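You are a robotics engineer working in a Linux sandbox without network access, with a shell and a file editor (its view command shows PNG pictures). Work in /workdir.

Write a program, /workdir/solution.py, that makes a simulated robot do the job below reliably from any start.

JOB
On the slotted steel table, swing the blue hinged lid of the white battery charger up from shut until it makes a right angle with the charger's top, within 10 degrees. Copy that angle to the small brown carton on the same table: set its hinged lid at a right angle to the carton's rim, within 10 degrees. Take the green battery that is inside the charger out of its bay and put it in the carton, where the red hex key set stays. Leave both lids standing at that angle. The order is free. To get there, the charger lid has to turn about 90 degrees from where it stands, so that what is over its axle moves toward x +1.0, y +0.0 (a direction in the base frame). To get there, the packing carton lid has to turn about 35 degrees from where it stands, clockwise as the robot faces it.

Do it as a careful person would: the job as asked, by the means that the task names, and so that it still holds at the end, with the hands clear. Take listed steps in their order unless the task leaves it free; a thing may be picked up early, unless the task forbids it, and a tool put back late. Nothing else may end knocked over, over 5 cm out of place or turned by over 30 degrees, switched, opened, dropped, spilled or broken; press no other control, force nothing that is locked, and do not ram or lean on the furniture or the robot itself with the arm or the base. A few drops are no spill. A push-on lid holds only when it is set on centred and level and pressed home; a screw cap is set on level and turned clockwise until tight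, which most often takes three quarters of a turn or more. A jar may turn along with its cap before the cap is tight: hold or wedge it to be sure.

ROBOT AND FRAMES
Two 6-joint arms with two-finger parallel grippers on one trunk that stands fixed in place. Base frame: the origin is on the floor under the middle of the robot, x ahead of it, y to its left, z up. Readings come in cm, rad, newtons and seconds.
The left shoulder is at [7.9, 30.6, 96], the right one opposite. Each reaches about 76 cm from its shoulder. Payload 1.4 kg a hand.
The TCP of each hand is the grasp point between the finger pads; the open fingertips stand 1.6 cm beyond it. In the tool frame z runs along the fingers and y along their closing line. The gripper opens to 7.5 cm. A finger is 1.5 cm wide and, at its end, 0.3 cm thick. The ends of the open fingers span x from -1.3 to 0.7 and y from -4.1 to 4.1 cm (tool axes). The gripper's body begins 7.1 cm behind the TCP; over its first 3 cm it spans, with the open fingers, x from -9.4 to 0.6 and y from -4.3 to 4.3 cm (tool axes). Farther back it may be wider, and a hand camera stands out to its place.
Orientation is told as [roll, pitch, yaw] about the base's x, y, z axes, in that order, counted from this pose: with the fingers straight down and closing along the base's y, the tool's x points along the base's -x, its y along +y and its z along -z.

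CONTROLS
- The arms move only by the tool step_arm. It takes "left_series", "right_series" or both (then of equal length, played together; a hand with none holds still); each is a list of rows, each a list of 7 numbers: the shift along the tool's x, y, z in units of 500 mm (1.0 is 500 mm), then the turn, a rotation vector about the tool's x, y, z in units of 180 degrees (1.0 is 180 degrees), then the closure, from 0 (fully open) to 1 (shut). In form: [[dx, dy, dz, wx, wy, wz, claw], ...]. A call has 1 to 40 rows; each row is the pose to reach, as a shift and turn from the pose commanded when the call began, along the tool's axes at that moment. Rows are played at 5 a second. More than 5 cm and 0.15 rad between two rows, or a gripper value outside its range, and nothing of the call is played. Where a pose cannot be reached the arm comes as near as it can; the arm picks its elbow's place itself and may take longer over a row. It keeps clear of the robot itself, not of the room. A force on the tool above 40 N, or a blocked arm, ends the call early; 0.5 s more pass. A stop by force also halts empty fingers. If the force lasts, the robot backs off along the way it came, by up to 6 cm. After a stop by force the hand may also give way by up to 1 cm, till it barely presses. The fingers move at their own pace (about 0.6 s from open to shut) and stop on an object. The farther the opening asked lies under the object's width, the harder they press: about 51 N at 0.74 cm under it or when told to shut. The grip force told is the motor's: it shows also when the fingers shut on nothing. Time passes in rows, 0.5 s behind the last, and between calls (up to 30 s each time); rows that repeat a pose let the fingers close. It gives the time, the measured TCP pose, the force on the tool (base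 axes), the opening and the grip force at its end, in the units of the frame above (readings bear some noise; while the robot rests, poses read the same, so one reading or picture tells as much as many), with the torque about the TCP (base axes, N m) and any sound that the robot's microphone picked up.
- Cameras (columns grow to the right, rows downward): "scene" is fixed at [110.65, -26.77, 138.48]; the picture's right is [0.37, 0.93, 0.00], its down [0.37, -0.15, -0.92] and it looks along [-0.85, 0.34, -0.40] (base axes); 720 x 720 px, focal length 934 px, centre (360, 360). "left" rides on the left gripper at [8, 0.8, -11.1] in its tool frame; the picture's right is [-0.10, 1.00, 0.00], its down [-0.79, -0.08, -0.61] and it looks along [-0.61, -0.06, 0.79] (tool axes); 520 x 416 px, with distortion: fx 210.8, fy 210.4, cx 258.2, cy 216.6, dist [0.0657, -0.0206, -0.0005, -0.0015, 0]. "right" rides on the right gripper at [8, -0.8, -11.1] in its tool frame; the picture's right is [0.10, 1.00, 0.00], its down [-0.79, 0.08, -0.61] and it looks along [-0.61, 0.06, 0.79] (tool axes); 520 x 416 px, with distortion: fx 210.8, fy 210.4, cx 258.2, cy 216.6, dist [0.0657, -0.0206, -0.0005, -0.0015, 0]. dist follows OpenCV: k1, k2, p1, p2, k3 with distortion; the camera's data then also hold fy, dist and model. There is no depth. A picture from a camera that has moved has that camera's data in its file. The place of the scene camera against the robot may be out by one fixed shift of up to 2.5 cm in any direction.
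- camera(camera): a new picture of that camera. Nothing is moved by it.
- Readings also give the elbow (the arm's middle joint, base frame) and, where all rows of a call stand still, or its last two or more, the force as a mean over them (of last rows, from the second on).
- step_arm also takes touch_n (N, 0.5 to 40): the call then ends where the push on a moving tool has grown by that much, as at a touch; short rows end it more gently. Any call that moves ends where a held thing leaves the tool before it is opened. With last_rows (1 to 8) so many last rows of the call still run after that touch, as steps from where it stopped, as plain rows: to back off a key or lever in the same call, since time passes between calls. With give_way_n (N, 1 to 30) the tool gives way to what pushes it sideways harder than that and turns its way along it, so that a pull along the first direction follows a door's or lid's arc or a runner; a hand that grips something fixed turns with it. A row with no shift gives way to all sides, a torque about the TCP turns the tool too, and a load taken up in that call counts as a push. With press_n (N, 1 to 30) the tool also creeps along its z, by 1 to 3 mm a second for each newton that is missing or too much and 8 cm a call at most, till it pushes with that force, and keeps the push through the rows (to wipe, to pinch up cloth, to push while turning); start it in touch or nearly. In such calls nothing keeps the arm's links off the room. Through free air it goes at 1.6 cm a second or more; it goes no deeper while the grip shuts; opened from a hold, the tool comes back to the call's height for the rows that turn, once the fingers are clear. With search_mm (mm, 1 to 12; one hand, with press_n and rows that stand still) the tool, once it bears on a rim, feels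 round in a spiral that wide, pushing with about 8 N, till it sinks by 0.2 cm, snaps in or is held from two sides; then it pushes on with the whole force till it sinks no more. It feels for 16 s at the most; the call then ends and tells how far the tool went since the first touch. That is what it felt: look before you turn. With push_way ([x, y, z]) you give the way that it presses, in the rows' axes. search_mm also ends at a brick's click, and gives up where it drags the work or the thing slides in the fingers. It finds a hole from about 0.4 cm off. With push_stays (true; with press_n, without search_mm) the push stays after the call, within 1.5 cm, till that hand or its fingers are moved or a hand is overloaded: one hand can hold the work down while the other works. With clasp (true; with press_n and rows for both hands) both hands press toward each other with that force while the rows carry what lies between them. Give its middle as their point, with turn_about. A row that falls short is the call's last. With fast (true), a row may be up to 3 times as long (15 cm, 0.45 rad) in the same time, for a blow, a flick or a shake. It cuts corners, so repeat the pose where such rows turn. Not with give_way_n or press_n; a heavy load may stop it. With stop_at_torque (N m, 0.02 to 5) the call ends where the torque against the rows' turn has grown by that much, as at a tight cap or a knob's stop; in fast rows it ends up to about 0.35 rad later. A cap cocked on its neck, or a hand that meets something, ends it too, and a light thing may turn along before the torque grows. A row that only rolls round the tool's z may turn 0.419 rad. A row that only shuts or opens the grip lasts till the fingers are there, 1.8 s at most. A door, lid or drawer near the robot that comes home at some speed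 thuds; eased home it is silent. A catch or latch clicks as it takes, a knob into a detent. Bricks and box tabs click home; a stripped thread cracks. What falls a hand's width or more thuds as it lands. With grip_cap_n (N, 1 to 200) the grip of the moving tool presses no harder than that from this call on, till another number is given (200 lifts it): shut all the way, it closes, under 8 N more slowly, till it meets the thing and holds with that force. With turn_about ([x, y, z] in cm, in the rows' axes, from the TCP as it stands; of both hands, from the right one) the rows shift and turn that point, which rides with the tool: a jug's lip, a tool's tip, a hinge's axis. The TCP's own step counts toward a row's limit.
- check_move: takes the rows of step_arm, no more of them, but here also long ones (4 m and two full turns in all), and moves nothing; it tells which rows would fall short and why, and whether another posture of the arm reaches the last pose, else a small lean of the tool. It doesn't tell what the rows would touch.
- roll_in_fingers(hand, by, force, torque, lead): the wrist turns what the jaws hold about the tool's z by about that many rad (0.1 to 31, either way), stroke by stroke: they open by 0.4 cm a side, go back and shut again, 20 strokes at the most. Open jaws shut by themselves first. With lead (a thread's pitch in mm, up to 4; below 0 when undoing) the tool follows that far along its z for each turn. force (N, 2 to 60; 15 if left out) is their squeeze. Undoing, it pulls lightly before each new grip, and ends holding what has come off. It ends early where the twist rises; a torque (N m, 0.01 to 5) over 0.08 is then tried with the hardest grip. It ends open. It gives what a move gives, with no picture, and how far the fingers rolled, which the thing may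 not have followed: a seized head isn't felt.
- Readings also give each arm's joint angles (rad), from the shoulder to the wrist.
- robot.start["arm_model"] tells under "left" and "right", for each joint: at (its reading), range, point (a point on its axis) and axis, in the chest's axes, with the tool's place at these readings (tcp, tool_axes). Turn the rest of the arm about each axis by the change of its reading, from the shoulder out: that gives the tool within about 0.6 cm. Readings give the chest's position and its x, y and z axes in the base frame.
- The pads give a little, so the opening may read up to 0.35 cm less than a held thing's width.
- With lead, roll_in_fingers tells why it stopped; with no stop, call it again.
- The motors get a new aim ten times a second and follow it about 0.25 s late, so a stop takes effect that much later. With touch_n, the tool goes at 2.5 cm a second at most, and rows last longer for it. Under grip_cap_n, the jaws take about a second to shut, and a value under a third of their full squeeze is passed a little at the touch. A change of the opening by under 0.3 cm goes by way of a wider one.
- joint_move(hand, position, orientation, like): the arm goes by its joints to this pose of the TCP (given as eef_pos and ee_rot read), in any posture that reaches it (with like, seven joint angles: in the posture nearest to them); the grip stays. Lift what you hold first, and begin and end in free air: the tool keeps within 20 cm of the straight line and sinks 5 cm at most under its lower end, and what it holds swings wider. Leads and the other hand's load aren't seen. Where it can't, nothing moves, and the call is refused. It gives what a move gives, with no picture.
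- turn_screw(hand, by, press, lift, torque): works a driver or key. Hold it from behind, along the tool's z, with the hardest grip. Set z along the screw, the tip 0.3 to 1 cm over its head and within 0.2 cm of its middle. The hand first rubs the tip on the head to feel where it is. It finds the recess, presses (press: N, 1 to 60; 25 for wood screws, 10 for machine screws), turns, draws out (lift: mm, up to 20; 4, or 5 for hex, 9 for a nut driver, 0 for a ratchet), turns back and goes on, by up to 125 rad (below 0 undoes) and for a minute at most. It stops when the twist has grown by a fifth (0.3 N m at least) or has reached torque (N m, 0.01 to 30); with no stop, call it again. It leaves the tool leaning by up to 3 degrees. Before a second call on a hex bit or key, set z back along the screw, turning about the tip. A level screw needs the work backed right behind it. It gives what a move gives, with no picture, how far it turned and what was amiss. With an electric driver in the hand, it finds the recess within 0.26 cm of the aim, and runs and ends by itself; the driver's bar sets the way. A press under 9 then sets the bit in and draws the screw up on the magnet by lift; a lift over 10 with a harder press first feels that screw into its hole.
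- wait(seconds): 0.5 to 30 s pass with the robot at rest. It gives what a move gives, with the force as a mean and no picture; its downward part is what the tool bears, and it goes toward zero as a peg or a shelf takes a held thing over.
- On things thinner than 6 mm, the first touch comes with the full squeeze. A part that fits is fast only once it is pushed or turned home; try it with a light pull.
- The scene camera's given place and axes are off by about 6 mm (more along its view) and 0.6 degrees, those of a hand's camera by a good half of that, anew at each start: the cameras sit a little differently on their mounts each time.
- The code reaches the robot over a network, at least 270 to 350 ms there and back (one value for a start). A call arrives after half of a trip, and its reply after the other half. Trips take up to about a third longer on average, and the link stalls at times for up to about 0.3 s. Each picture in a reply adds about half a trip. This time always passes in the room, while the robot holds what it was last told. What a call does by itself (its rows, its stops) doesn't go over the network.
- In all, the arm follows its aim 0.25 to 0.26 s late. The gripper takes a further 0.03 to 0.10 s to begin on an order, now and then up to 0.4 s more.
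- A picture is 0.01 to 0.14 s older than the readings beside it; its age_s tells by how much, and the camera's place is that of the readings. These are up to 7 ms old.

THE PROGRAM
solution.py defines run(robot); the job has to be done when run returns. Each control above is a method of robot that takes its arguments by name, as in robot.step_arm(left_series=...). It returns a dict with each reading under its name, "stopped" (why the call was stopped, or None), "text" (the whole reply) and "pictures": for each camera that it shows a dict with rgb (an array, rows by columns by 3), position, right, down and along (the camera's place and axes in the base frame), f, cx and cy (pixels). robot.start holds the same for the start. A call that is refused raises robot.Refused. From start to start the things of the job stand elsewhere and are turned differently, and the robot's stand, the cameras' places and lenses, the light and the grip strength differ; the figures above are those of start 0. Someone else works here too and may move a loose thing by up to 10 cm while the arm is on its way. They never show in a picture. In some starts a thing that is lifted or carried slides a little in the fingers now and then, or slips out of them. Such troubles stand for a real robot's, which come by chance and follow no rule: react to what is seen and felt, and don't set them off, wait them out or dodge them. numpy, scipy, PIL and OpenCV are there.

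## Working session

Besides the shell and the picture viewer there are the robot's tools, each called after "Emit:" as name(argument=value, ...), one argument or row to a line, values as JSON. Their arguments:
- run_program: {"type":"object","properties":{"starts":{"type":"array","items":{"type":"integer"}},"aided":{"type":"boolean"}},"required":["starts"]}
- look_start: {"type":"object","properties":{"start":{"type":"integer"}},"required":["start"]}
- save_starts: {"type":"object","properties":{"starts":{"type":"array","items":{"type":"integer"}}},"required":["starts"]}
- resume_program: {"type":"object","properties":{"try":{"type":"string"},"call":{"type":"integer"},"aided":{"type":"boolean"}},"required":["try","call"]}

Start 0 reads:
t: 0.0
left_eef_pos: [37.85, 40.97, 88.62]
left_ee_rot: [0.011, -0.002, -0.009]
left_ft_force: [0.3, 0.2, -0.4]
left_torque: [0.01, 0.0, 0.0]
left_opening: 7.53
left_gripper_force: 0.1
left_joint angles: [-0.288, 0.452, 0.0, 1.644, 1.042, 1.581, -0.298]
left_elbow: [19.02, 33.91, 119.57]
right_eef_pos: [39.8, -30.29, 88.46]
right_ee_rot: [-0.007, -0.005, 0.0]
right_ft_force: [-0.1, 0.0, 0.0]
right_torque: [0.0, -0.05, 0.0]
right_opening: 7.52
right_gripper_force: 0.0
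right_joint angles: [-0.005, 0.466, 0.0, 1.628, 1.04, 1.578, -0.005]
right_elbow: [19.93, -30.19, 119.64]
chest position: [0.0, 0.01, 96.01]
chest axes: [[1.0, 0.0, 0.0], [0.0, 1.0, 0.0], [0.0, 0.0, 1.0]]
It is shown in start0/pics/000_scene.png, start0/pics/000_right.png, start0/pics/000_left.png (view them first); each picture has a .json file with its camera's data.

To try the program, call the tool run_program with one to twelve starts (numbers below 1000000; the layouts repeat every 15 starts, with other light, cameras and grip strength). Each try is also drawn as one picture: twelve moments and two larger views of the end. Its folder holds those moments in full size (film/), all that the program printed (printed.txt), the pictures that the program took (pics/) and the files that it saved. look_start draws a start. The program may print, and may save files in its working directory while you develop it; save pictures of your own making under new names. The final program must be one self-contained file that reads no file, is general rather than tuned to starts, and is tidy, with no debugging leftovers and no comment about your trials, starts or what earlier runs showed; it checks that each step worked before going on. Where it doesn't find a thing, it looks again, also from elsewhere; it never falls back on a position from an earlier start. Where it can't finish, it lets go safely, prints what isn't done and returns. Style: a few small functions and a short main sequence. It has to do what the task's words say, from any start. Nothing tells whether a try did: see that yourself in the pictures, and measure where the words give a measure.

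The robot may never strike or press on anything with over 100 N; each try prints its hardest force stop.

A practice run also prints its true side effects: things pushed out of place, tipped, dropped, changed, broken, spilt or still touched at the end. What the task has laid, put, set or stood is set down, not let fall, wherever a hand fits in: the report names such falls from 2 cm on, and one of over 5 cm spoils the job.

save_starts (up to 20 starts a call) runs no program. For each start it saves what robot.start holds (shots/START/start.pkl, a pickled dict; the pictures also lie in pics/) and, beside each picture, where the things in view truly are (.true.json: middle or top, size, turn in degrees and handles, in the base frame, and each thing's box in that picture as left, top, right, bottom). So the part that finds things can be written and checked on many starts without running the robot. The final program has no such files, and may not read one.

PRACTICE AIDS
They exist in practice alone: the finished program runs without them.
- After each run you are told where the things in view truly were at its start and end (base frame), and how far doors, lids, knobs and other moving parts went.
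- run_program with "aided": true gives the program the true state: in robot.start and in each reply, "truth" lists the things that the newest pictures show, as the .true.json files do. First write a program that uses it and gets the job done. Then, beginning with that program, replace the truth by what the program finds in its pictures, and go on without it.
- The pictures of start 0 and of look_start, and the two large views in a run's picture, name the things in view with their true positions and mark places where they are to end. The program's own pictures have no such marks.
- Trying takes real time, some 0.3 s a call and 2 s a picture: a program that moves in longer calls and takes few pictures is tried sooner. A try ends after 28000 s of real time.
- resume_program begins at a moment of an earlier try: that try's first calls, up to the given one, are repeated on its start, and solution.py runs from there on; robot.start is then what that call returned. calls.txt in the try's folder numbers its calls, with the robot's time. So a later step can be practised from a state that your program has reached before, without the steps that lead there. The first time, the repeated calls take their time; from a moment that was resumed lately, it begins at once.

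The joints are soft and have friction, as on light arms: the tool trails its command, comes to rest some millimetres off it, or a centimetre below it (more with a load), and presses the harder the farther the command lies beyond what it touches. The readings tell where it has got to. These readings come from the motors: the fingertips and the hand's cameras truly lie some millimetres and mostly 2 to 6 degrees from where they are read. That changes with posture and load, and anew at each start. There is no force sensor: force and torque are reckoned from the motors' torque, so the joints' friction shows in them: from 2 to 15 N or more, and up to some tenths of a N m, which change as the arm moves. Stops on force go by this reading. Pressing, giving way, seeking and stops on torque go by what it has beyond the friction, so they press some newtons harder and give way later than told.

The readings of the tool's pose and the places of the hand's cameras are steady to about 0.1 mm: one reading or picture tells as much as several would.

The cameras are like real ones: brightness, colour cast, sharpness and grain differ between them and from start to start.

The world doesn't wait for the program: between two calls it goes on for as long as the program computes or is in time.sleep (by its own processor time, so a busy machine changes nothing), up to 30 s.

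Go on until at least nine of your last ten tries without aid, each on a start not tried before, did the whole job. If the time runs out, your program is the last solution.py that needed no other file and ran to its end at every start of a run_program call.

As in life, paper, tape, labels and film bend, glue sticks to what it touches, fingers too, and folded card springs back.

```bash
cd /workdir; ls -laR . | head -50; cat start0/pics/*.json; nproc; free -g; python3 -V; pip list 2>/dev/null
```

```text
.:
total 16
drwxr-xr-x  4 agent agent 4096 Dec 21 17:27 .
drwxr-xr-x 22 root  root  4096 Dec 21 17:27 ..
drwxr-xr-x  2 agent agent 4096 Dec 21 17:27 pics
drwxr-xr-x  3 agent agent 4096 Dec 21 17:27 start0

./pics:
total 8
drwxr-xr-x 2 agent agent 4096 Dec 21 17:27 .
drwxr-xr-x 4 agent agent 4096 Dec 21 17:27 ..

./start0:
total 12
drwxr-xr-x 3 agent agent 4096 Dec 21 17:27 .
drwxr-xr-x 4 agent agent 4096 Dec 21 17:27 ..
drwxr-xr-x 2 agent agent 4096 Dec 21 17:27 pics

./start0/pics:
total 1200
drwxr-xr-x 2 agent agent   4096 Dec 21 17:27 .
drwxr-xr-x 3 agent agent   4096 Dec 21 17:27 ..
-rw-r--r-- 1 agent agent    275 Jan  1  1970 000_left.json
-rw-r--r-- 1 agent agent 296955 Jan  1  1970 000_left.png
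-rw-r--r-- 1 agent agent    276 Jan  1  1970 000_right.json
-rw-r--r-- 1 agent agent 260039 Jan  1  1970 000_right.png
-rw-r--r-- 1 agent agent    196 Jan  1  1970 000_scene.json
-rw-r--r-- 1 agent agent 645891 Jan  1  1970 000_scene.png
{"position": [29.9, 41.77, 99.67], "right": [0.1072, 0.9942, 0.0115], "down": [0.7856, -0.0918, 0.6119], "along": [0.6094, -0.0565, -0.7908], "f": 210.8, "cx": 258.2, "cy": 216.6, "fy": 210.4, "dist": [0.0657, -0.0206, -0.0005, -0.0015, 0], "model": "radial", "age_s": 0.021}{"position": [31.65, -30.98, 99.5], "right": [-0.0964, 0.9953, -0.0062], "down": [0.7838, 0.0798, 0.6159], "along": [0.6135, 0.0545, -0.7878], "f": 210.8, "cx": 258.2, "cy": 216.6, "fy": 210.4, "dist": [0.0657, -0.0206, -0.0005, -0.0015, 0], "model": "radial", "age_s": 0.045}{"position": [110.65, -26.77, 138.48], "right": [0.3702, 0.929, 0.0], "down": [0.3699, -0.1474, -0.9173], "along": [-0.8521, 0.3396, -0.3982], "f": 934.4, "cx": 360.0, "cy": 360.0, "age_s": 0.089}2
               total        used        free      shared  buff/cache   available
Mem:               3           0           3           0           0           3
Swap:              0           0           0
Python 3.13.15
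```

View /workdir/start0/pics/000_scene.png

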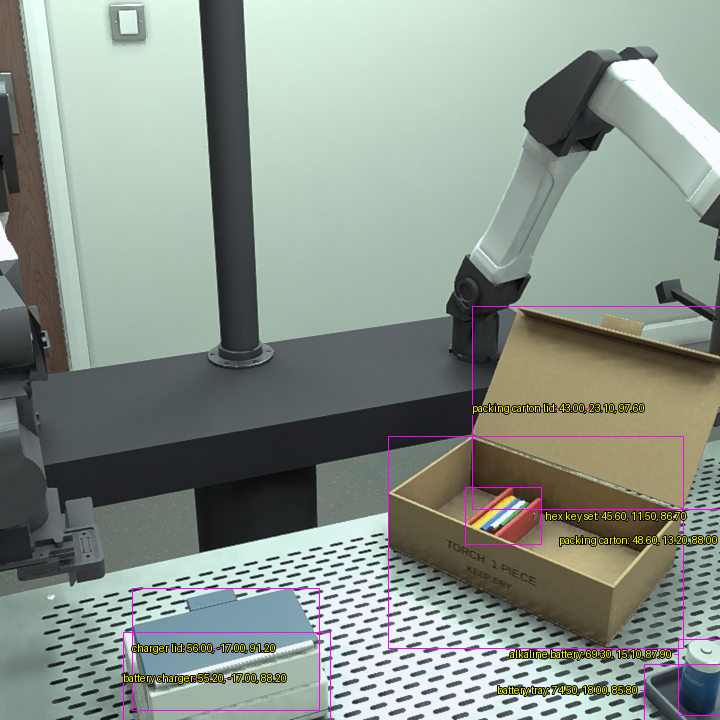

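View /workdir/start0/pics/000_right.png

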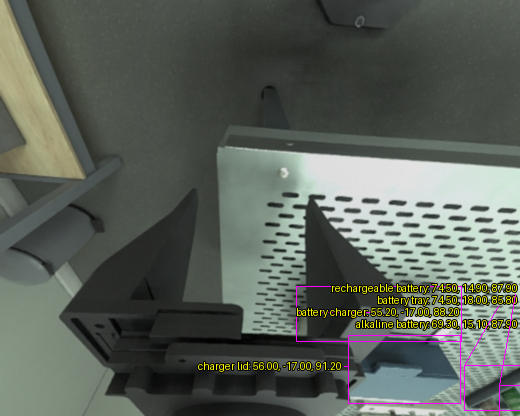

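View /workdir/start0/pics/000_left.png

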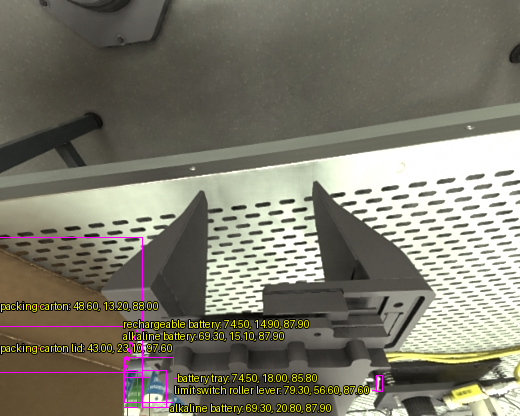

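Emit:
save_starts(
  starts=[0,1,2,3,4,5,6,7,8,9,10,11,12,13,14],
)

```text
shots/0: start.pkl, pics/000_scene.true.json, pics/000_right.true.json, pics/000_left.true.json
shots/1: start.pkl, pics/000_scene.true.json, pics/000_right.true.json, pics/000_left.true.json
shots/2: start.pkl, pics/000_scene.true.json, pics/000_right.true.json, pics/000_left.true.json
shots/3: start.pkl, pics/000_scene.true.json, pics/000_right.true.json, pics/000_left.true.json
shots/4: start.pkl, pics/000_scene.true.json, pics/000_right.true.json, pics/000_left.true.json
shots/5: start.pkl, pics/000_scene.true.json, pics/000_right.true.json, pics/000_left.true.json
shots/6: start.pkl, pics/000_scene.true.json, pics/000_right.true.json, pics/000_left.true.json
shots/7: start.pkl, pics/000_scene.true.json, pics/000_right.true.json, pics/000_left.true.json
shots/8: start.pkl, pics/000_scene.true.json, pics/000_right.true.json, pics/000_left.true.json
shots/9: start.pkl, pics/000_scene.true.json, pics/000_right.true.json, pics/000_left.true.json
shots/10: start.pkl, pics/000_scene.true.json, pics/000_right.true.json, pics/000_left.true.json
shots/11: start.pkl, pics/000_scene.true.json, pics/000_right.true.json, pics/000_left.true.json
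shots/12: start.pkl, pics/000_scene.true.json, pics/000_right.true.json, pics/000_left.true.json
shots/13: start.pkl, pics/000_scene.true.json, pics/000_right.true.json, pics/000_left.true.json
shots/14: start.pkl, pics/000_scene.true.json, pics/000_right.true.json, pics/000_left.true.json
```

```bash
cd /workdir; ls -R shots/0; cat shots/0/pics/000_scene.true.json; echo; cat shots/0/pics/000_left.true.json; python3 -c "
import pickle
d=pickle.load(open('shots/0/start.pkl','rb'))
for k,v in d.items():
    if k=='pictures':
        for c,p in v.items(): print(c,{a:(b if a!='rgb' else b.shape) for a,b in p.items()})
    else: print(k,repr(v))
import cv2,scipy,numpy;print(cv2.__version__,scipy.__version__,numpy.__version__)
"; python3 -c "import matplotlib" ; python3 -c "import torch"; python3 -c "import mujoco"; python3 -c "import sklearn"; which gcc g++
```

```text
shots/0:
pics
start.pkl

shots/0/pics:
000_left.json
000_left.png
000_left.true.json
000_right.json
000_right.png
000_right.true.json
000_scene.json
000_scene.png
000_scene.true.json
{"time_s": 0.0, "things": [{"name": "charger lid", "centre": [56.0, -17.0, 91.2], "handles": [[52.6, -17.0, 91.8]], "moves": "turns", "axis": [0.0, 1.0, 0.0], "pivot": [60.0, -17.0, 91.7], "now": 0.1, "shut_open": [0.0, 105.0], "box": [132, 588, 319, 710]}, {"name": "packing carton lid", "centre": [43.0, 23.1, 97.6], "handles": [[40.9, 26.7, 103.3]], "moves": "turns", "axis": [-0.87, -0.5, 0.0], "pivot": [45.1, 19.3, 91.1], "now": 125.0, "shut_open": [0.0, 125.0], "box": [472, 306, 720, 509]}, {"name": "packing carton", "centre": [48.6, 13.2, 88.0], "size": [22.0, 14.0, 6.0], "yaw": 30.0, "tilt": 0, "foot_top_z": [85.0, 91.0], "box": [388, 436, 683, 648]}, {"name": "battery charger", "centre": [55.2, -17.0, 88.2], "size": [13.0,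 10.5, 6.4], "yaw": -90.0, "tilt": 0, "foot_top_z": [85.0, 91.4], "box": [123, 632, 330, 720]}, {"name": "hex key set", "centre": [45.6, 11.5, 86.7], "size": [10.5, 3.6, 2.8], "yaw": -60.0, "tilt": 0, "foot_top_z": [85.3, 88.1], "box": [465, 487, 541, 544]}, {"name": "alkaline battery", "centre": [69.3, 20.8, 87.9], "size": [2.6, 2.6, 5.0], "yaw": -140.0, "tilt": 0, "foot_top_z": [85.4, 90.4]}, {"name": "alkaline battery", "centre": [69.3, 15.1, 87.9], "size": [2.6, 2.6, 5.0], "yaw": -115.0, "tilt": 0, "foot_top_z": [85.4, 90.4], "box": [678, 639, 720, 715]}, {"name": "battery tray", "centre": [74.5, 18.0, 85.8], "size": [11.5, 16.0, 1.6], "yaw": -88.0, "tilt": 0, "foot_top_z": [85.0, 86.6], "box": [644, 664, 720, 720]}, {"name": "limit switch roller lever", "centre": [79.3, 56.6, 87.6], "moves": "turns", "axis": [0.0, 1.0, 0.0], "pivot": [77.4, 56.4, 87.1], "now": -0.0, "shut_open": [0.0, 9.0]}, {"name": "rechargeable battery", "centre": [74.5, 14.9, 87.9], "size": [2.6, 2.6, 5.0], "yaw": -65.0, "tilt": 0, "foot_top_z": [85.4, 90.4]}]}
{"time_s": 0.0, "things": [{"name": "charger lid", "centre": [56.0, -17.0, 91.2], "handles": [[52.6, -17.0, 91.8]], "moves": "turns", "axis": [0.0, 1.0, 0.0], "pivot": [60.0, -17.0, 91.7], "now": 0.1, "shut_open": [0.0, 105.0]}, {"name": "packing carton lid", "centre": [43.0, 23.1, 97.6], "handles": [[40.9, 26.7, 103.3]], "moves": "turns", "axis": [-0.87, -0.5, 0.0], "pivot": [45.1, 19.3, 91.1], "now": 125.0, "shut_open": [0.0, 125.0], "box": [-20, 326, 127, 438]}, {"name": "packing carton", "centre": [48.6, 13.2, 88.0], "size": [22.0, 14.0, 6.0], "yaw": 30.0, "tilt": 0, "foot_top_z": [85.0, 91.0], "box": [-20, 237, 142, 372]}, {"name": "battery charger", "centre": [55.2, -17.0, 88.2], "size": [13.0, 10.5, 6.4], "yaw": -90.0, "tilt": 0, "foot_top_z":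 [85.0, 91.4]}, {"name": "hex key set", "centre": [45.6, 11.5, 86.7], "size": [10.5, 3.6, 2.8], "yaw": -60.0, "tilt": 0, "foot_top_z": [85.3, 88.1]}, {"name": "alkaline battery", "centre": [69.3, 20.8, 87.9], "size": [2.6, 2.6, 5.0], "yaw": -140.0, "tilt": 0, "foot_top_z": [85.4, 90.4], "box": [142, 370, 166, 407]}, {"name": "alkaline battery", "centre": [69.3, 15.1, 87.9], "size": [2.6, 2.6, 5.0], "yaw": -115.0, "tilt": 0, "foot_top_z": [85.4, 90.4], "box": [123, 370, 137, 407]}, {"name": "battery tray", "centre": [74.5, 18.0, 85.8], "size": [11.5, 16.0, 1.6], "yaw": -88.0, "tilt": 0, "foot_top_z": [85.0, 86.6], "box": [124, 357, 173, 402]}, {"name": "limit switch roller lever", "centre": [79.3, 56.6, 87.6], "moves": "turns", "axis": [0.0, 1.0, 0.0], "pivot": [77.4, 56.4, 87.1], "now": -0.0, "shut_open": [0.0, 9.0], "box": [376, 375, 382, 391]}, {"name": "rechargeable battery", "centre": [74.5, 14.9, 87.9], "size": [2.6, 2.6, 5.0], "yaw": -65.0, "tilt": 0, "foot_top_z": [85.4, 90.4], "box": [123, 377, 149, 419]}]}stopped None
text 't: 0.0\nleft_eef_pos: [37.85, 40.97, 88.62]\nleft_ee_rot: [0.011, -0.002, -0.009]\nleft_ft_force: [0.3, 0.2, -0.4]\nleft_torque: [0.01, 0.0, 0.0]\nleft_opening: 7.53\nleft_gripper_force: 0.1\nleft_joint angles: [-0.288, 0.452, 0.0, 1.644, 1.042, 1.581, -0.298]\nleft_elbow: [19.02, 33.91, 119.57]\nright_eef_pos: [39.8, -30.29, 88.46]\nright_ee_rot: [-0.007, -0.005, 0.0]\nright_ft_force: [-0.1, 0.0, 0.0]\nright_torque: [0.0, -0.05, 0.0]\nright_opening: 7.52\nright_gripper_force: 0.0\nright_joint angles: [-0.005, 0.466, 0.0, 1.628, 1.04, 1.578, -0.005]\nright_elbow: [19.93, -30.19, 119.64]\nchest position: [0.0, 0.01, 96.01]\nchest axes: [[1.0, 0.0, 0.0], [0.0, 1.0, 0.0], [0.0, 0.0, 1.0]]'
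t 0.0
left_eef_pos [37.85, 40.97, 88.62]
left_ee_rot [0.011, -0.002, -0.009]
left_ft_force [0.3, 0.2, -0.4]
left_torque [0.01, 0.0, 0.0]
left_opening 7.53
left_gripper_force 0.1
left_joint angles [-0.288, 0.452, 0.0, 1.644, 1.042, 1.581, -0.298]
left_elbow [19.02, 33.91, 119.57]
right_eef_pos [39.8, -30.29, 88.46]
right_ee_rot [-0.007, -0.005, 0.0]
right_ft_force [-0.1, 0.0, 0.0]
right_torque [0.0, -0.05, 0.0]
right_opening 7.52
right_gripper_force 0.0
right_joint angles [-0.005, 0.466, 0.0, 1.628, 1.04, 1.578, -0.005]
right_elbow [19.93, -30.19, 119.64]
chest position [0.0, 0.01, 96.01]
chest axes [[1.0, 0.0, 0.0], [0.0, 1.0, 0.0], [0.0, 0.0, 1.0]]
scene {'position': array([110.65, -26.77, 138.48]), 'right': array([0.3702, 0.929 , 0.    ]), 'down': array([ 0.3699, -0.1474, -0.9173]), 'along': array([-0.8521,  0.3396, -0.3982]), 'f': 934.4, 'cx': 360.0, 'cy': 360.0, 'age_s': 0.089, 'rgb': (720, 720, 3)}
right {'position': array([ 31.65, -30.98,  99.5 ]), 'right': array([-0.0964,  0.9953, -0.0062]), 'down': array([0.7838, 0.0798, 0.6159]), 'along': array([ 0.6135,  0.0545, -0.7878]), 'f': 210.8, 'cx': 258.2, 'cy': 216.6, 'fy': 210.4, 'dist': array([ 0.0657, -0.0206, -0.0005, -0.0015,  0.    ]), 'model': 'radial', 'age_s': 0.045, 'rgb': (416, 520, 3)}
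left {'position': array([29.9 , 41.77, 99.67]), 'right': array([0.1072, 0.9942, 0.0115]), 'down': array([ 0.7856, -0.0918,  0.6119]), 'along': array([ 0.6094, -0.0565, -0.7908]), 'f': 210.8, 'cx': 258.2, 'cy': 216.6, 'fy': 210.4, 'dist': array([ 0.0657, -0.0206, -0.0005, -0.0015,  0.    ]), 'model': 'radial', 'age_s': 0.021, 'rgb': (416, 520, 3)}
arm_model {'left': {'at': [-0.2885, 0.45274, 0.0, 1.64323, 1.04109, 1.58074, -0.29758], 'range': [[-2.58309, 3.01942], [-1.53589, 2.05949], [0.0, 0.0], [0.03491, 3.05433], [-1.53589, 1.53589], [0.03491, 3.10669], [-2.05949, 2.05949]], 'point': [[6.0, 30.0, -4.09], [7.92, 30.57, 0.0], [7.92, 30.57, 0.0], [18.99, 33.85, 23.74], [42.19, 40.74, 16.65], [46.01, 41.88, 9.27], [42.23, 40.79, 5.72]], 'axis': [[0.0, 0.0, -1.0], [-0.2845, 0.9587, 0.0], [0.0, 0.0, 0.0], [-0.2845, 0.9587, 0.0], [-0.2845, 0.9587, 0.0], [0.9587, 0.2845, 0.0045], [-0.0015, -0.0108, 0.9999]], 'slides': [False, False, False, False, False, False, False], 'tcp': [37.85, 40.97, -7.39], 'tool_axes': [[-1.0, 0.0091, -0.0014], [0.0091, 0.9999, 0.0108], [0.0015, 0.0108, -0.9999]]}, 'right': {'at': [-0.00506, 0.46653, 0.0, 1.62874, 1.04074, 1.57708, -0.00436], 'range': [[-2.58309, 3.01942], [-1.53589, 2.05949], [0.0, 0.0], [0.03491, 3.05433], [-1.53589, 1.53589], [0.03491, 3.10669], [-2.05949, 2.05949]], 'point': [[6.0, -30.0, -4.09], [8.0, -30.01, 0.0], [8.0, -30.01, 0.0], [19.87, -30.07, 23.58], [44.08, -30.19, 16.5], [48.08, -30.21, 9.13], [44.15, -30.21, 5.58]], 'axis': [[0.0, 0.0, 1.0], [0.005, 1.0, 0.0], [0.0, 0.0, 0.0], [0.005, 1.0, 0.0], [0.005, 1.0, 0.0], [-1.0, 0.005, -0.0056], [0.0055, -0.0064, -1.0]], 'slides': [False, False, False, False, False, False, False], 'tcp': [39.82, -30.29, -7.55], 'tool_axes': [[-1.0, 0.0006, -0.0055], [0.0007, 1.0, -0.0064], [0.0055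, -0.0064, -1.0]]}}
4.12.0 1.16.1 2.3.5Traceback (most recent call last):
  File "<string>", line 1, in <module>
    import matplotlib
ModuleNotFoundError: No module named 'matplotlib'
Traceback (most recent call last):
  File "<string>", line 1, in <module>
    import torch
ModuleNotFoundError: No module named 'torch'
Traceback (most recent call last):
  File "<string>", line 1, in <module>
    import sklearn
ModuleNotFoundError: No module named 'sklearn'
which: no gcc in (/usr/local/sbin:/usr/local/bin:/usr/sbin:/usr/bin:/sbin:/bin)
which: no g++ in (/usr/local/sbin:/usr/local/bin:/usr/sbin:/usr/bin:/sbin:/bin)
```

```bash
cd /workdir; cat > /tmp/a.py <<'E'
import pickle,json,numpy as np,cv2
ims=[]
for s in range(15):
    d=pickle.load(open(f'shots/{s}/start.pkl','rb'))
    t=json.load(open(f'shots/{s}/pics/000_scene.true.json'))['things']
    print('---',s,d['left_eef_pos'],d['right_eef_pos'],d['chest position'],d['pictures']['scene']['position'],d['pictures']['scene']['along'],d['pictures']['scene']['f'])
    for x in t:
        if 'moves' in x: print('   ',x['name'],x['centre'],x.get('handles'),x['axis'],x['pivot'],x['now'],x['shut_open'])
        else: print('   ',x['name'],x['centre'],x['size'],x['yaw'],x['foot_top_z'])
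    im=d['pictures']['scene']['rgb'][:,:,::-1].copy()
    cv2.putText(im,str(s),(10,40),0,1.4,(0,0,255),3)
    ims.append(im)
ims.append(ims[0]*0)
for k in range(4):
    a=ims[4*k:4*k+4]
    cv2.imwrite(f'/tmp/m{k}.png',np.vstack([np.hstack(a[:2]),np.hstack(a[2:])]))
E
python3 /tmp/a.py
```

```text
--- 0 [37.85, 40.97, 88.62] [39.8, -30.29, 88.46] [0.0, 0.01, 96.01] [110.65 -26.77 138.48] [-0.8521  0.3396 -0.3982] 934.4
    charger lid [56.0, -17.0, 91.2] [[52.6, -17.0, 91.8]] [0.0, 1.0, 0.0] [60.0, -17.0, 91.7] 0.1 [0.0, 105.0]
    packing carton lid [43.0, 23.1, 97.6] [[40.9, 26.7, 103.3]] [-0.87, -0.5, 0.0] [45.1, 19.3, 91.1] 125.0 [0.0, 125.0]
    packing carton [48.6, 13.2, 88.0] [22.0, 14.0, 6.0] 30.0 [85.0, 91.0]
    battery charger [55.2, -17.0, 88.2] [13.0, 10.5, 6.4] -90.0 [85.0, 91.4]
    hex key set [45.6, 11.5, 86.7] [10.5, 3.6, 2.8] -60.0 [85.3, 88.1]
    alkaline battery [69.3, 20.8, 87.9] [2.6, 2.6, 5.0] -140.0 [85.4, 90.4]
    alkaline battery [69.3, 15.1, 87.9] [2.6, 2.6, 5.0] -115.0 [85.4, 90.4]
    battery tray [74.5, 18.0, 85.8] [11.5, 16.0, 1.6] -88.0 [85.0, 86.6]
    limit switch roller lever [79.3, 56.6, 87.6] None [0.0, 1.0, 0.0] [77.4, 56.4, 87.1] -0.0 [0.0, 9.0]
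    rechargeable battery [74.5, 14.9, 87.9] [2.6, 2.6, 5.0] -65.0 [85.4, 90.4]
--- 1 [39.55, 30.0, 88.6] [39.76, -29.77, 88.47] [0.01, -0.02, 96.01] [103.74 -30.66 134.08] [-0.8679  0.338  -0.3641] 911.2
    charger lid [51.0, -22.0, 91.2] [[47.6, -22.0, 91.8]] [0.0, 1.0, 0.0] [55.0, -22.0, 91.7] 0.1 [0.0, 105.0]
    packing carton lid [45.8, 12.5, 97.6] [[47.1, 16.4, 103.3]] [-0.94, 0.33, 0.0] [44.3, 8.4, 91.1] 125.0 [0.0, 125.0]
    packing carton [42.0, 1.8, 88.0] [22.0, 14.0, 6.0] -19.0 [85.0, 91.0]
    battery charger [50.2, -22.0, 88.2] [13.0, 10.5, 6.4] -90.0 [85.0, 91.4]
    hex key set [38.7, 3.0, 86.7] [10.5, 3.6, 2.8] -109.0 [85.3, 88.1]
    alkaline battery [64.3, 15.8, 87.9] [2.6, 2.6, 5.0] -140.0 [85.4, 90.4]
    alkaline battery [64.3, 10.1, 87.9] [2.6, 2.6, 5.0] -115.0 [85.4, 90.4]
    battery tray [69.5, 13.0, 85.8] [11.5, 16.0, 1.6] -88.0 [85.0, 86.6]
    rechargeable battery [69.5, 9.9, 87.9] [2.6, 2.6, 5.0] -65.0 [85.4, 90.4]
    alkaline battery [74.7, 15.4, 87.9] [2.6, 2.6, 5.0] -40.0 [85.4, 90.4]
    zinc carbon battery [74.7, 9.7, 87.9] [2.6, 2.6, 5.0] -15.0 [85.4, 90.4]
    limit switch roller lever [74.3, 51.6, 87.6] None [0.0, 1.0, 0.0] [72.4, 51.4, 87.1] -0.0 [0.0, 9.0]Traceback (most recent call last):
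  File "/tmp/a.py", line 9, in <module>
    else: print('   ',x['name'],x['centre'],x['size'],x['yaw'],x['foot_top_z'])
                                            ~^^^^^^^^
KeyError: 'size'
```

View /tmp/m0.png

```text
The path /tmp/m0.png does not exist. Please provide a valid path.
```

```bash
cd /workdir; sed -i "s/else: print('   ',x\['name'\],x\['centre'\],x\['size'\],x\['yaw'\],x\['foot_top_z'\])/else: print('   ',x['name'],x.get('centre'),x.get('size'),x.get('yaw'),x.get('foot_top_z'), x if 'size' not in x else '')/" /tmp/a.py; python3 /tmp/a.py | grep -v -e alkaline -e zinc -e 'limit sw'
```

```text
--- 0 [37.85, 40.97, 88.62] [39.8, -30.29, 88.46] [0.0, 0.01, 96.01] [110.65 -26.77 138.48] [-0.8521  0.3396 -0.3982] 934.4
    charger lid [56.0, -17.0, 91.2] [[52.6, -17.0, 91.8]] [0.0, 1.0, 0.0] [60.0, -17.0, 91.7] 0.1 [0.0, 105.0]
    packing carton lid [43.0, 23.1, 97.6] [[40.9, 26.7, 103.3]] [-0.87, -0.5, 0.0] [45.1, 19.3, 91.1] 125.0 [0.0, 125.0]
    packing carton [48.6, 13.2, 88.0] [22.0, 14.0, 6.0] 30.0 [85.0, 91.0] 
    battery charger [55.2, -17.0, 88.2] [13.0, 10.5, 6.4] -90.0 [85.0, 91.4] 
    hex key set [45.6, 11.5, 86.7] [10.5, 3.6, 2.8] -60.0 [85.3, 88.1] 
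    battery tray [74.5, 18.0, 85.8] [11.5, 16.0, 1.6] -88.0 [85.0, 86.6] 
    rechargeable battery [74.5, 14.9, 87.9] [2.6, 2.6, 5.0] -65.0 [85.4, 90.4] 
--- 1 [39.55, 30.0, 88.6] [39.76, -29.77, 88.47] [0.01, -0.02, 96.01] [103.74 -30.66 134.08] [-0.8679  0.338  -0.3641] 911.2
    charger lid [51.0, -22.0, 91.2] [[47.6, -22.0, 91.8]] [0.0, 1.0, 0.0] [55.0, -22.0, 91.7] 0.1 [0.0, 105.0]
    packing carton lid [45.8, 12.5, 97.6] [[47.1, 16.4, 103.3]] [-0.94, 0.33, 0.0] [44.3, 8.4, 91.1] 125.0 [0.0, 125.0]
    packing carton [42.0, 1.8, 88.0] [22.0, 14.0, 6.0] -19.0 [85.0, 91.0] 
    battery charger [50.2, -22.0, 88.2] [13.0, 10.5, 6.4] -90.0 [85.0, 91.4] 
    hex key set [38.7, 3.0, 86.7] [10.5, 3.6, 2.8] -109.0 [85.3, 88.1] 
    battery tray [69.5, 13.0, 85.8] [11.5, 16.0, 1.6] -88.0 [85.0, 86.6] 
    rechargeable battery [69.5, 9.9, 87.9] [2.6, 2.6, 5.0] -65.0 [85.4, 90.4] 
    optical fibre [80.0, 44.8, 91.0] None None None {'name': 'optical fibre', 'centre': [80.0, 44.8, 91.0], 'corners': [[81.6, 43.3, 92.9], [79.5, 45.6, 88.3], [79.5, 45.6, 88.3], [81.6, 43.3, 92.9]], 'top_z': 92.9}
--- 2 [37.94, 40.81, 88.48] [39.76, -29.84, 88.31] [-0.01, -0.01, 96.0] [122.72  -6.44 130.68] [-0.9528  0.1131 -0.2819] 797.8
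    charger lid [56.0, -17.0, 91.2] [[52.6, -17.0, 91.8]] [0.0, 1.0, 0.0] [60.0, -17.0, 91.7] 0.1 [0.0, 105.0]
    packing carton lid [49.6, 29.1, 97.6] [[49.3, 33.2, 103.3]] [-1.0, -0.08, 0.0] [50.0, 24.7, 91.1] 125.0 [0.0, 125.0]
    packing carton [50.5, 17.7, 88.0] [22.0, 14.0, 6.0] 4.0 [85.0, 91.0] 
    battery charger [55.2, -17.0, 88.2] [13.0, 10.5, 6.4] -90.0 [85.0, 91.4] 
    hex key set [47.0, 17.4, 86.7] [10.5, 3.6, 2.8] -86.0 [85.3, 88.1] 
    battery charger cord [67.9, -20.9, 86.5] None None None {'name': 'battery charger cord', 'centre': [67.9, -20.9, 86.5], 'corners': [[74.9, -25.0, 88.2], [66.6, -17.0, 85.5], [60.6, -20.0, 86.7], [74.9, -25.0, 88.2]], 'top_z': 88.2, 'box': [30, 625, 166, 720]}
    battery tray [74.5, 18.0, 85.8] [11.5, 16.0, 1.6] -88.0 [85.0, 86.6] 
    rechargeable battery [74.5, 14.9, 87.9] [2.6, 2.6, 5.0] -65.0 [85.4, 90.4] 
--- 3 [39.7, 29.93, 88.49] [39.48, -30.14, 88.48] [-0.0, -0.0, 95.99] [116.   -37.45 136.41] [-0.8347  0.4064 -0.3718] 936.2
    charger lid [61.0, -17.0, 91.2] [[57.6, -17.0, 91.8]] [0.0, 1.0, 0.0] [65.0, -17.0, 91.7] 0.1 [0.0, 105.0]
    packing carton lid [59.2, 14.7, 97.6] [[60.1, 18.7, 103.3]] [-0.98, 0.2, 0.0] [58.4, 10.4, 91.1] 125.0 [0.0, 125.0]
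    packing carton [57.0, 3.5, 88.0] [22.0, 14.0, 6.0] -11.0 [85.0, 91.0] 
    battery charger [60.2, -17.0, 88.2] [13.0, 10.5, 6.4] -90.0 [85.0, 91.4] 
    hex key set [53.6, 4.2, 86.7] [10.5, 3.6, 2.8] -101.0 [85.3, 88.1] 
    battery tray [79.5, 18.0, 85.8] [11.5, 16.0, 1.6] -88.0 [85.0, 86.6] 
    rechargeable battery [79.5, 14.9, 87.9] [2.6, 2.6, 5.0] -65.0 [85.4, 90.4] 
    battery charger plug [82.9, -25.0, 87.1] [3.6, 4.0, 4.3] -90.0 [84.9, 89.4] 
--- 4 [39.62, 30.09, 88.48] [39.65, -29.72, 88.4] [0.01, -0.03, 96.0] [121.28 -15.48 138.37] [-0.9005  0.1568 -0.4055] 973.5
    charger lid [61.0, -17.0, 91.2] [[57.6, -17.0, 91.8]] [0.0, 1.0, 0.0] [65.0, -17.0, 91.7] 0.1 [0.0, 105.0]
    packing carton lid [58.2, 14.8, 97.6] [[59.2, 18.8, 103.3]] [-0.97, 0.25, 0.0] [57.1, 10.6, 91.1] 125.0 [0.0, 125.0]
    packing carton [55.3, 3.8, 88.0] [22.0, 14.0, 6.0] -15.0 [85.0, 91.0] 
    battery charger [60.2, -17.0, 88.2] [13.0, 10.5, 6.4] -90.0 [85.0, 91.4] 
    hex key set [51.9, 4.7, 86.7] [10.5, 3.6, 2.8] -105.0 [85.3, 88.1] 
    battery charger cord [72.9, -20.9, 86.5] None None None {'name': 'battery charger cord', 'centre': [72.9, -20.9, 86.5], 'corners': [[79.9, -25.0, 88.2], [71.6, -17.0, 85.5], [65.6, -20.0, 86.7], [79.9, -25.0, 88.2]], 'top_z': 88.2, 'box': [146, 704, 164, 720]}
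    battery tray [79.5, 18.0, 85.8] [11.5, 16.0, 1.6] -88.0 [85.0, 86.6] 
    rechargeable battery [79.5, 14.9, 87.9] [2.6, 2.6, 5.0] -65.0 [85.4, 90.4] 
    battery charger plug [82.9, -25.0, 87.1] [3.6, 4.0, 4.3] -90.0 [84.9, 89.4] 
--- 5 [39.74, 30.27, 88.51] [39.71, -30.03, 88.42] [0.01, 0.01, 96.0] [105.31 -86.34 149.85] [-0.546   0.7293 -0.4123] 989.1
    charger lid [56.0, -27.0, 91.2] [[52.6, -27.0, 91.8]] [0.0, 1.0, 0.0] [60.0, -27.0, 91.7] 0.1 [0.0, 105.0]
    packing carton lid [59.0, -0.7, 97.6] [[62.7, 1.1, 103.3]] [-0.45, 0.89, 0.0] [55.1, -2.7, 91.1] 125.0 [0.0, 125.0]
    packing carton [48.8, -5.8, 88.0] [22.0, 14.0, 6.0] -63.0 [85.0, 91.0] 
    battery charger [55.2, -27.0, 88.2] [13.0, 10.5, 6.4] -90.0 [85.0, 91.4] 
    battery charger cord [67.9, -30.9, 86.5] None None None {'name': 'battery charger cord', 'centre': [67.9, -30.9, 86.5], 'corners': [[74.9, -35.0, 88.2], [66.6, -27.0, 85.5], [60.6, -30.0, 86.7], [74.9, -35.0, 88.2]], 'top_z': 88.2, 'box': [354, 653, 454, 720]}
    hex key set [47.2, -2.7, 86.7] [10.5, 3.6, 2.8] -153.0 [85.3, 88.1] 
    battery tray [74.5, 8.0, 85.8] [11.5, 16.0, 1.6] -88.0 [85.0, 86.6] 
    rechargeable battery [74.5, 4.9, 87.9] [2.6, 2.6, 5.0] -65.0 [85.4, 90.4] Traceback (most recent call last):
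  File "/tmp/a.py", line 8, in <module>
    if 'moves' in x: print('   ',x['name'],x['centre'],x.get('handles'),x['axis'],x['pivot'],x['now'],x['shut_open'])
                                                                                  ~^^^^^^^^^
KeyError: 'pivot'
```

View /tmp/m0.png

```text
The path /tmp/m0.png does not exist. Please provide a valid path.
```

```bash
cd /workdir; sed -i "s/x\['pivot'\]/x.get('pivot')/" /tmp/a.py; python3 /tmp/a.py | grep -v -e alkaline -e zinc -e 'limit sw' | cut -c1-200 | tail -n +42
```

```text
    battery charger cord [72.9, -20.9, 86.5] None None None {'name': 'battery charger cord', 'centre': [72.9, -20.9, 86.5], 'corners': [[79.9, -25.0, 88.2], [71.6, -17.0, 85.5], [65.6, -20.0, 86.7], [
    battery tray [79.5, 18.0, 85.8] [11.5, 16.0, 1.6] -88.0 [85.0, 86.6] 
    rechargeable battery [79.5, 14.9, 87.9] [2.6, 2.6, 5.0] -65.0 [85.4, 90.4] 
    battery charger plug [82.9, -25.0, 87.1] [3.6, 4.0, 4.3] -90.0 [84.9, 89.4] 
--- 5 [39.74, 30.27, 88.51] [39.71, -30.03, 88.42] [0.01, 0.01, 96.0] [105.31 -86.34 149.85] [-0.546   0.7293 -0.4123] 989.1
    charger lid [56.0, -27.0, 91.2] [[52.6, -27.0, 91.8]] [0.0, 1.0, 0.0] [60.0, -27.0, 91.7] 0.1 [0.0, 105.0]
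    packing carton lid [59.0, -0.7, 97.6] [[62.7, 1.1, 103.3]] [-0.45, 0.89, 0.0] [55.1, -2.7, 91.1] 125.0 [0.0, 125.0]
    packing carton [48.8, -5.8, 88.0] [22.0, 14.0, 6.0] -63.0 [85.0, 91.0] 
    battery charger [55.2, -27.0, 88.2] [13.0, 10.5, 6.4] -90.0 [85.0, 91.4] 
    battery charger cord [67.9, -30.9, 86.5] None None None {'name': 'battery charger cord', 'centre': [67.9, -30.9, 86.5], 'corners': [[74.9, -35.0, 88.2], [66.6, -27.0, 85.5], [60.6, -30.0, 86.7], [
    hex key set [47.2, -2.7, 86.7] [10.5, 3.6, 2.8] -153.0 [85.3, 88.1] 
    battery tray [74.5, 8.0, 85.8] [11.5, 16.0, 1.6] -88.0 [85.0, 86.6] 
    rechargeable battery [74.5, 4.9, 87.9] [2.6, 2.6, 5.0] -65.0 [85.4, 90.4] 
    battery test button [48.5, 73.5, 87.6] [[48.5, 73.5, 87.9]] [0.0, 0.0, -1.0] None -0.0 [0.0, 0.3]
    tester contact slider [52.3, 72.8, 89.0] [[52.3, 72.8, 90.1]] [0.0, -1.0, 0.0] None 3.0 [0.0, 3.0]
--- 6 [39.76, 30.16, 88.54] [39.69, -30.29, 88.43] [0.01, 0.0, 96.03] [ 98.3  -53.81 124.86] [-0.6915  0.68   -0.2439] 902.5
    charger lid [56.0, -22.0, 91.2] [[52.6, -22.0, 91.8]] [0.0, 1.0, 0.0] [60.0, -22.0, 91.7] 0.1 [0.0, 105.0]
    packing carton lid [58.7, 9.9, 97.6] [[62.5, 11.6, 103.3]] [-0.41, 0.91, 0.0] [54.7, 8.1, 91.1] 125.0 [0.0, 125.0]
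    packing carton [48.3, 5.3, 88.0] [22.0, 14.0, 6.0] -66.0 [85.0, 91.0] 
    battery charger [55.2, -22.0, 88.2] [13.0, 10.5, 6.4] -90.0 [85.0, 91.4] 
    hex key set [46.9, 8.5, 86.7] [10.5, 3.6, 2.8] -156.0 [85.3, 88.1] 
    battery tray [74.5, 13.0, 85.8] [11.5, 16.0, 1.6] -88.0 [85.0, 86.6] 
    rechargeable battery [74.5, 9.9, 87.9] [2.6, 2.6, 5.0] -65.0 [85.4, 90.4] 
--- 7 [39.75, 30.17, 88.58] [39.87, -30.24, 88.47] [-0.0, -0.01, 96.02] [ 86.01 -59.35 139.57] [-0.5434  0.7131 -0.4429] 877.2
    charger lid [56.0, -22.0, 91.2] [[52.6, -22.0, 91.8]] [0.0, 1.0, 0.0] [60.0, -22.0, 91.7] 0.1 [0.0, 105.0]
    packing carton lid [58.6, 9.5, 97.6] [[61.7, 12.3, 103.3]] [-0.67, 0.74, 0.0] [55.4, 6.6, 91.1] 125.0 [0.0, 125.0]
    packing carton [50.2, 1.9, 88.0] [22.0, 14.0, 6.0] -48.0 [85.0, 91.0] 
    battery charger [55.2, -22.0, 88.2] [13.0, 10.5, 6.4] -90.0 [85.0, 91.4] 
    hex key set [47.9, 4.5, 86.7] [10.5, 3.6, 2.8] -138.0 [85.3, 88.1] 
    battery tray [74.5, 13.0, 85.8] [11.5, 16.0, 1.6] -88.0 [85.0, 86.6] 
    rechargeable battery [74.5, 9.9, 87.9] [2.6, 2.6, 5.0] -65.0 [85.4, 90.4] 
--- 8 [39.6, 30.18, 88.63] [39.73, -29.75, 88.42] [0.01, -0.0, 96.01] [117.36 -27.71 137.74] [-0.862   0.3208 -0.3926] 882.0
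    charger lid [61.0, -22.0, 91.2] [[57.6, -22.0, 91.8]] [0.0, 1.0, 0.0] [65.0, -22.0, 91.7] 0.1 [0.0, 105.0]
    packing carton lid [55.4, 21.5, 97.6] [[55.3, 25.6, 103.3]] [-1.0, -0.03, 0.0] [55.6, 17.1, 91.1] 125.0 [0.0, 125.0]
    packing carton [55.8, 10.1, 88.0] [22.0, 14.0, 6.0] 2.0 [85.0, 91.0] 
    battery charger [60.2, -22.0, 88.2] [13.0, 10.5, 6.4] -90.0 [85.0, 91.4] 
    hex key set [52.3, 10.0, 86.7] [10.5, 3.6, 2.8] -88.0 [85.3, 88.1] 
    battery charger cord [72.9, -25.9, 86.5] None None None {'name': 'battery charger cord', 'centre': [72.9, -25.9, 86.5], 'corners': [[79.9, -30.0, 88.2], [71.6, -22.0, 85.5], [65.6, -25.0, 86.7], [
    battery charger plug [82.9, -30.0, 87.1] [3.6, 4.0, 4.3] -90.0 [84.9, 89.4] 
    battery tray [79.5, 13.0, 85.8] [11.5, 16.0, 1.6] -88.0 [85.0, 86.6] 
    rechargeable battery [79.5, 9.9, 87.9] [2.6, 2.6, 5.0] -65.0 [85.4, 90.4] 
--- 9 [39.77, 30.0, 88.56] [39.76, -30.09, 88.47] [0.0, -0.0, 96.0] [121.14   1.46 137.54] [-0.9188 -0.081  -0.3864] 763.6
    charger lid [61.0, -27.0, 91.2] [[57.6, -27.0, 91.8]] [0.0, 1.0, 0.0] [65.0, -27.0, 91.7] 0.1 [0.0, 105.0]
    packing carton lid [54.8, 3.3, 97.6] [[55.3, 7.4, 103.3]] [-0.99, 0.11, 0.0] [54.4, -1.0, 91.1] 125.0 [0.0, 125.0]
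    packing carton [53.6, -8.0, 88.0] [22.0, 14.0, 6.0] -6.0 [85.0, 91.0] 
    battery charger [60.2, -27.0, 88.2] [13.0, 10.5, 6.4] -90.0 [85.0, 91.4] 
    hex key set [50.1, -7.6, 86.7] [10.5, 3.6, 2.8] -96.0 [85.3, 88.1] 
    battery charger cord [72.9, -30.9, 86.5] None None None {'name': 'battery charger cord', 'centre': [72.9, -30.9, 86.5], 'corners': [[79.9, -35.0, 88.2], [71.6, -27.0, 85.5], [65.6, -30.0, 86.7], [
--- 10 [30.62, 30.23, 88.45] [39.73, -29.87, 88.24] [0.0, -0.02, 96.01] [112.9  -43.04 134.2 ] [-0.7955  0.5038 -0.3368] 857.5
    charger lid [61.0, -17.0, 91.2] [[57.6, -17.0, 91.8]] [0.0, 1.0, 0.0] [65.0, -17.0, 91.7] 0.1 [0.0, 105.0]
    packing carton lid [58.3, 22.6, 97.6] [[59.9, 26.4, 103.3]] [-0.92, 0.4, 0.0] [56.5, 18.6, 91.1] 125.0 [0.0, 125.0]
    packing carton [53.7, 12.2, 88.0] [22.0, 14.0, 6.0] -24.0 [85.0, 91.0] 
    battery charger [60.2, -17.0, 88.2] [13.0, 10.5, 6.4] -90.0 [85.0, 91.4] 
    hex key set [50.5, 13.6, 86.7] [10.5, 3.6, 2.8] -114.0 [85.3, 88.1] 
    battery charger cord [72.9, -20.9, 86.5] None None None {'name': 'battery charger cord', 'centre': [72.9, -20.9, 86.5], 'corners': [[79.9, -25.0, 88.2], [71.6, -17.0, 85.5], [65.6, -20.0, 86.7], [
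    battery charger plug [82.9, -25.0, 87.1] [3.6, 4.0, 4.3] -90.0 [84.9, 89.4] 
--- 11 [39.69, 29.97, 88.65] [39.8, -30.13, 88.47] [-0.01, -0.01, 95.99] [ 68.81 -68.44 139.94] [-0.3     0.8433 -0.446 ] 879.8
    charger lid [56.0, -22.0, 91.2] [[52.6, -22.0, 91.8]] [0.0, 1.0, 0.0] [60.0, -22.0, 91.7] 0.1 [0.0, 105.0]
    packing carton lid [60.8, 4.9, 97.6] [[64.9, 5.5, 103.3]] [-0.13, 0.99, 0.0] [56.4, 4.3, 91.1] 125.0 [0.0, 125.0]
    packing carton [49.5, 3.4, 88.0] [22.0, 14.0, 6.0] -82.0 [85.0, 91.0] 
    battery charger [55.2, -22.0, 88.2] [13.0, 10.5, 6.4] -90.0 [85.0, 91.4] 
    hex key set [49.0, 6.9, 86.7] [10.5, 3.6, 2.8] -172.0 [85.3, 88.1] 
    battery tray [74.5, 13.0, 85.8] [11.5, 16.0, 1.6] -88.0 [85.0, 86.6] 
    rechargeable battery [74.5, 9.9, 87.9] [2.6, 2.6, 5.0] -65.0 [85.4, 90.4] 
--- 12 [49.78, 30.02, 88.82] [39.91, -29.75, 88.46] [-0.0, 0.01, 95.99] [113.09 -24.61 125.49] [-0.9229  0.3103 -0.2281] 790.1
    charger lid [51.0, -22.0, 91.2] [[47.6, -22.0, 91.8]] [0.0, 1.0, 0.0] [55.0, -22.0, 91.7] 0.1 [0.0, 105.0]
    packing carton lid [49.8, 21.8, 97.6] [[51.5, 25.6, 103.3]] [-0.91, 0.41, 0.0] [48.0, 17.8, 91.1] 125.0 [0.0, 125.0]
    packing carton [45.2, 11.4, 88.0] [22.0, 14.0, 6.0] -24.0 [85.0, 91.0] 
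    battery charger [50.2, -22.0, 88.2] [13.0, 10.5, 6.4] -90.0 [85.0, 91.4] 
    hex key set [42.0, 12.8, 86.7] [10.5, 3.6, 2.8] -114.0 [85.3, 88.1] 
    battery charger cord [62.9, -25.9, 86.5] None None None {'name': 'battery charger cord', 'centre': [62.9, -25.9, 86.5], 'corners': [[69.9, -30.0, 88.2], [61.6, -22.0, 85.5], [55.6, -25.0, 86.7], [
    battery tray [69.5, 13.0, 85.8] [11.5, 16.0, 1.6] -88.0 [85.0, 86.6] 
    rechargeable battery [69.5, 9.9, 87.9] [2.6, 2.6, 5.0] -65.0 [85.4, 90.4] 
    optical fibre [80.0, 44.8, 91.0] None None None {'name': 'optical fibre', 'centre': [80.0, 44.8, 91.0], 'corners': [[81.6, 43.3, 92.9], [79.5, 45.6, 88.3], [79.5, 45.6, 88.3], [81.6, 43.3, 92.9]],
    torch head [77.3, 57.7, 90.1] [4.3, 4.3, 3.0] -90.0 [88.6, 91.6] 
    torch bulb [81.5, 3.0, 86.9] [1.2, 1.2, 2.9] -90.0 [85.4, 88.3] 
--- 13 [39.44, 30.19, 89.26] [39.72, -30.05, 88.43] [0.0, -0.0, 95.99] [115.91  -0.99 133.26] [-0.9405 -0.0049 -0.3397] 818.2
    charger lid [56.0, -22.0, 91.2] [[52.6, -22.0, 91.8]] [0.0, 1.0, 0.0] [60.0, -22.0, 91.7] 0.1 [0.0, 105.0]
    packing carton lid [51.1, 19.4, 97.6] [[52.5, 23.3, 103.3]] [-0.94, 0.34, 0.0] [49.6, 15.3, 91.1] 125.0 [0.0, 125.0]
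    packing carton [47.3, 8.7, 88.0] [22.0, 14.0, 6.0] -20.0 [85.0, 91.0] 
    battery charger [55.2, -22.0, 88.2] [13.0, 10.5, 6.4] -90.0 [85.0, 91.4] 
    hex key set [44.0, 9.9, 86.7] [10.5, 3.6, 2.8] -110.0 [85.3, 88.1] 
    battery charger cord [67.9, -25.9, 86.5] None None None {'name': 'battery charger cord', 'centre': [67.9, -25.9, 86.5], 'corners': [[74.9, -30.0, 88.2], [66.6, -22.0, 85.5], [60.6, -25.0, 86.7], [
    battery charger plug [77.9, -30.0, 87.1] [3.6, 4.0, 4.3] -90.0 [84.9, 89.4] 
    battery tray [74.5, 13.0, 85.8] [11.5, 16.0, 1.6] -88.0 [85.0, 86.6] 
    rechargeable battery [74.5, 9.9, 87.9] [2.6, 2.6, 5.0] -65.0 [85.4, 90.4] 
--- 14 [39.92, 29.99, 88.58] [39.71, -29.7, 88.32] [0.01, -0.01, 95.99] [119.99 -20.23 125.04] [-0.9473  0.2174 -0.2354] 821.3
    charger lid [61.0, -27.0, 91.2] [[57.6, -27.0, 91.8]] [0.0, 1.0, 0.0] [65.0, -27.0, 91.7] 0.1 [0.0, 105.0]
    packing carton lid [56.3, 17.5, 97.6] [[58.1, 21.2, 103.3]] [-0.9, 0.43, 0.0] [54.4, 13.5, 91.1] 125.0 [0.0, 125.0]
    packing carton [51.4, 7.2, 88.0] [22.0, 14.0, 6.0] -26.0 [85.0, 91.0] 
    battery charger [60.2, -27.0, 88.2] [13.0, 10.5, 6.4] -90.0 [85.0, 91.4] 
    hex key set [48.0, 8.8, 86.7] [10.5, 3.6, 2.8] -114.0 [85.3, 88.1] 
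    battery charger cord [72.9, -30.9, 86.5] None None None {'name': 'battery charger cord', 'centre': [72.9, -30.9, 86.5], 'corners': [[79.9, -35.0, 88.2], [71.6, -27.0, 85.5], [65.6, -30.0, 86.7], [
    battery charger plug [82.9, -35.0, 87.1] [3.6, 4.0, 4.3] -90.0 [84.9, 89.4] 
```

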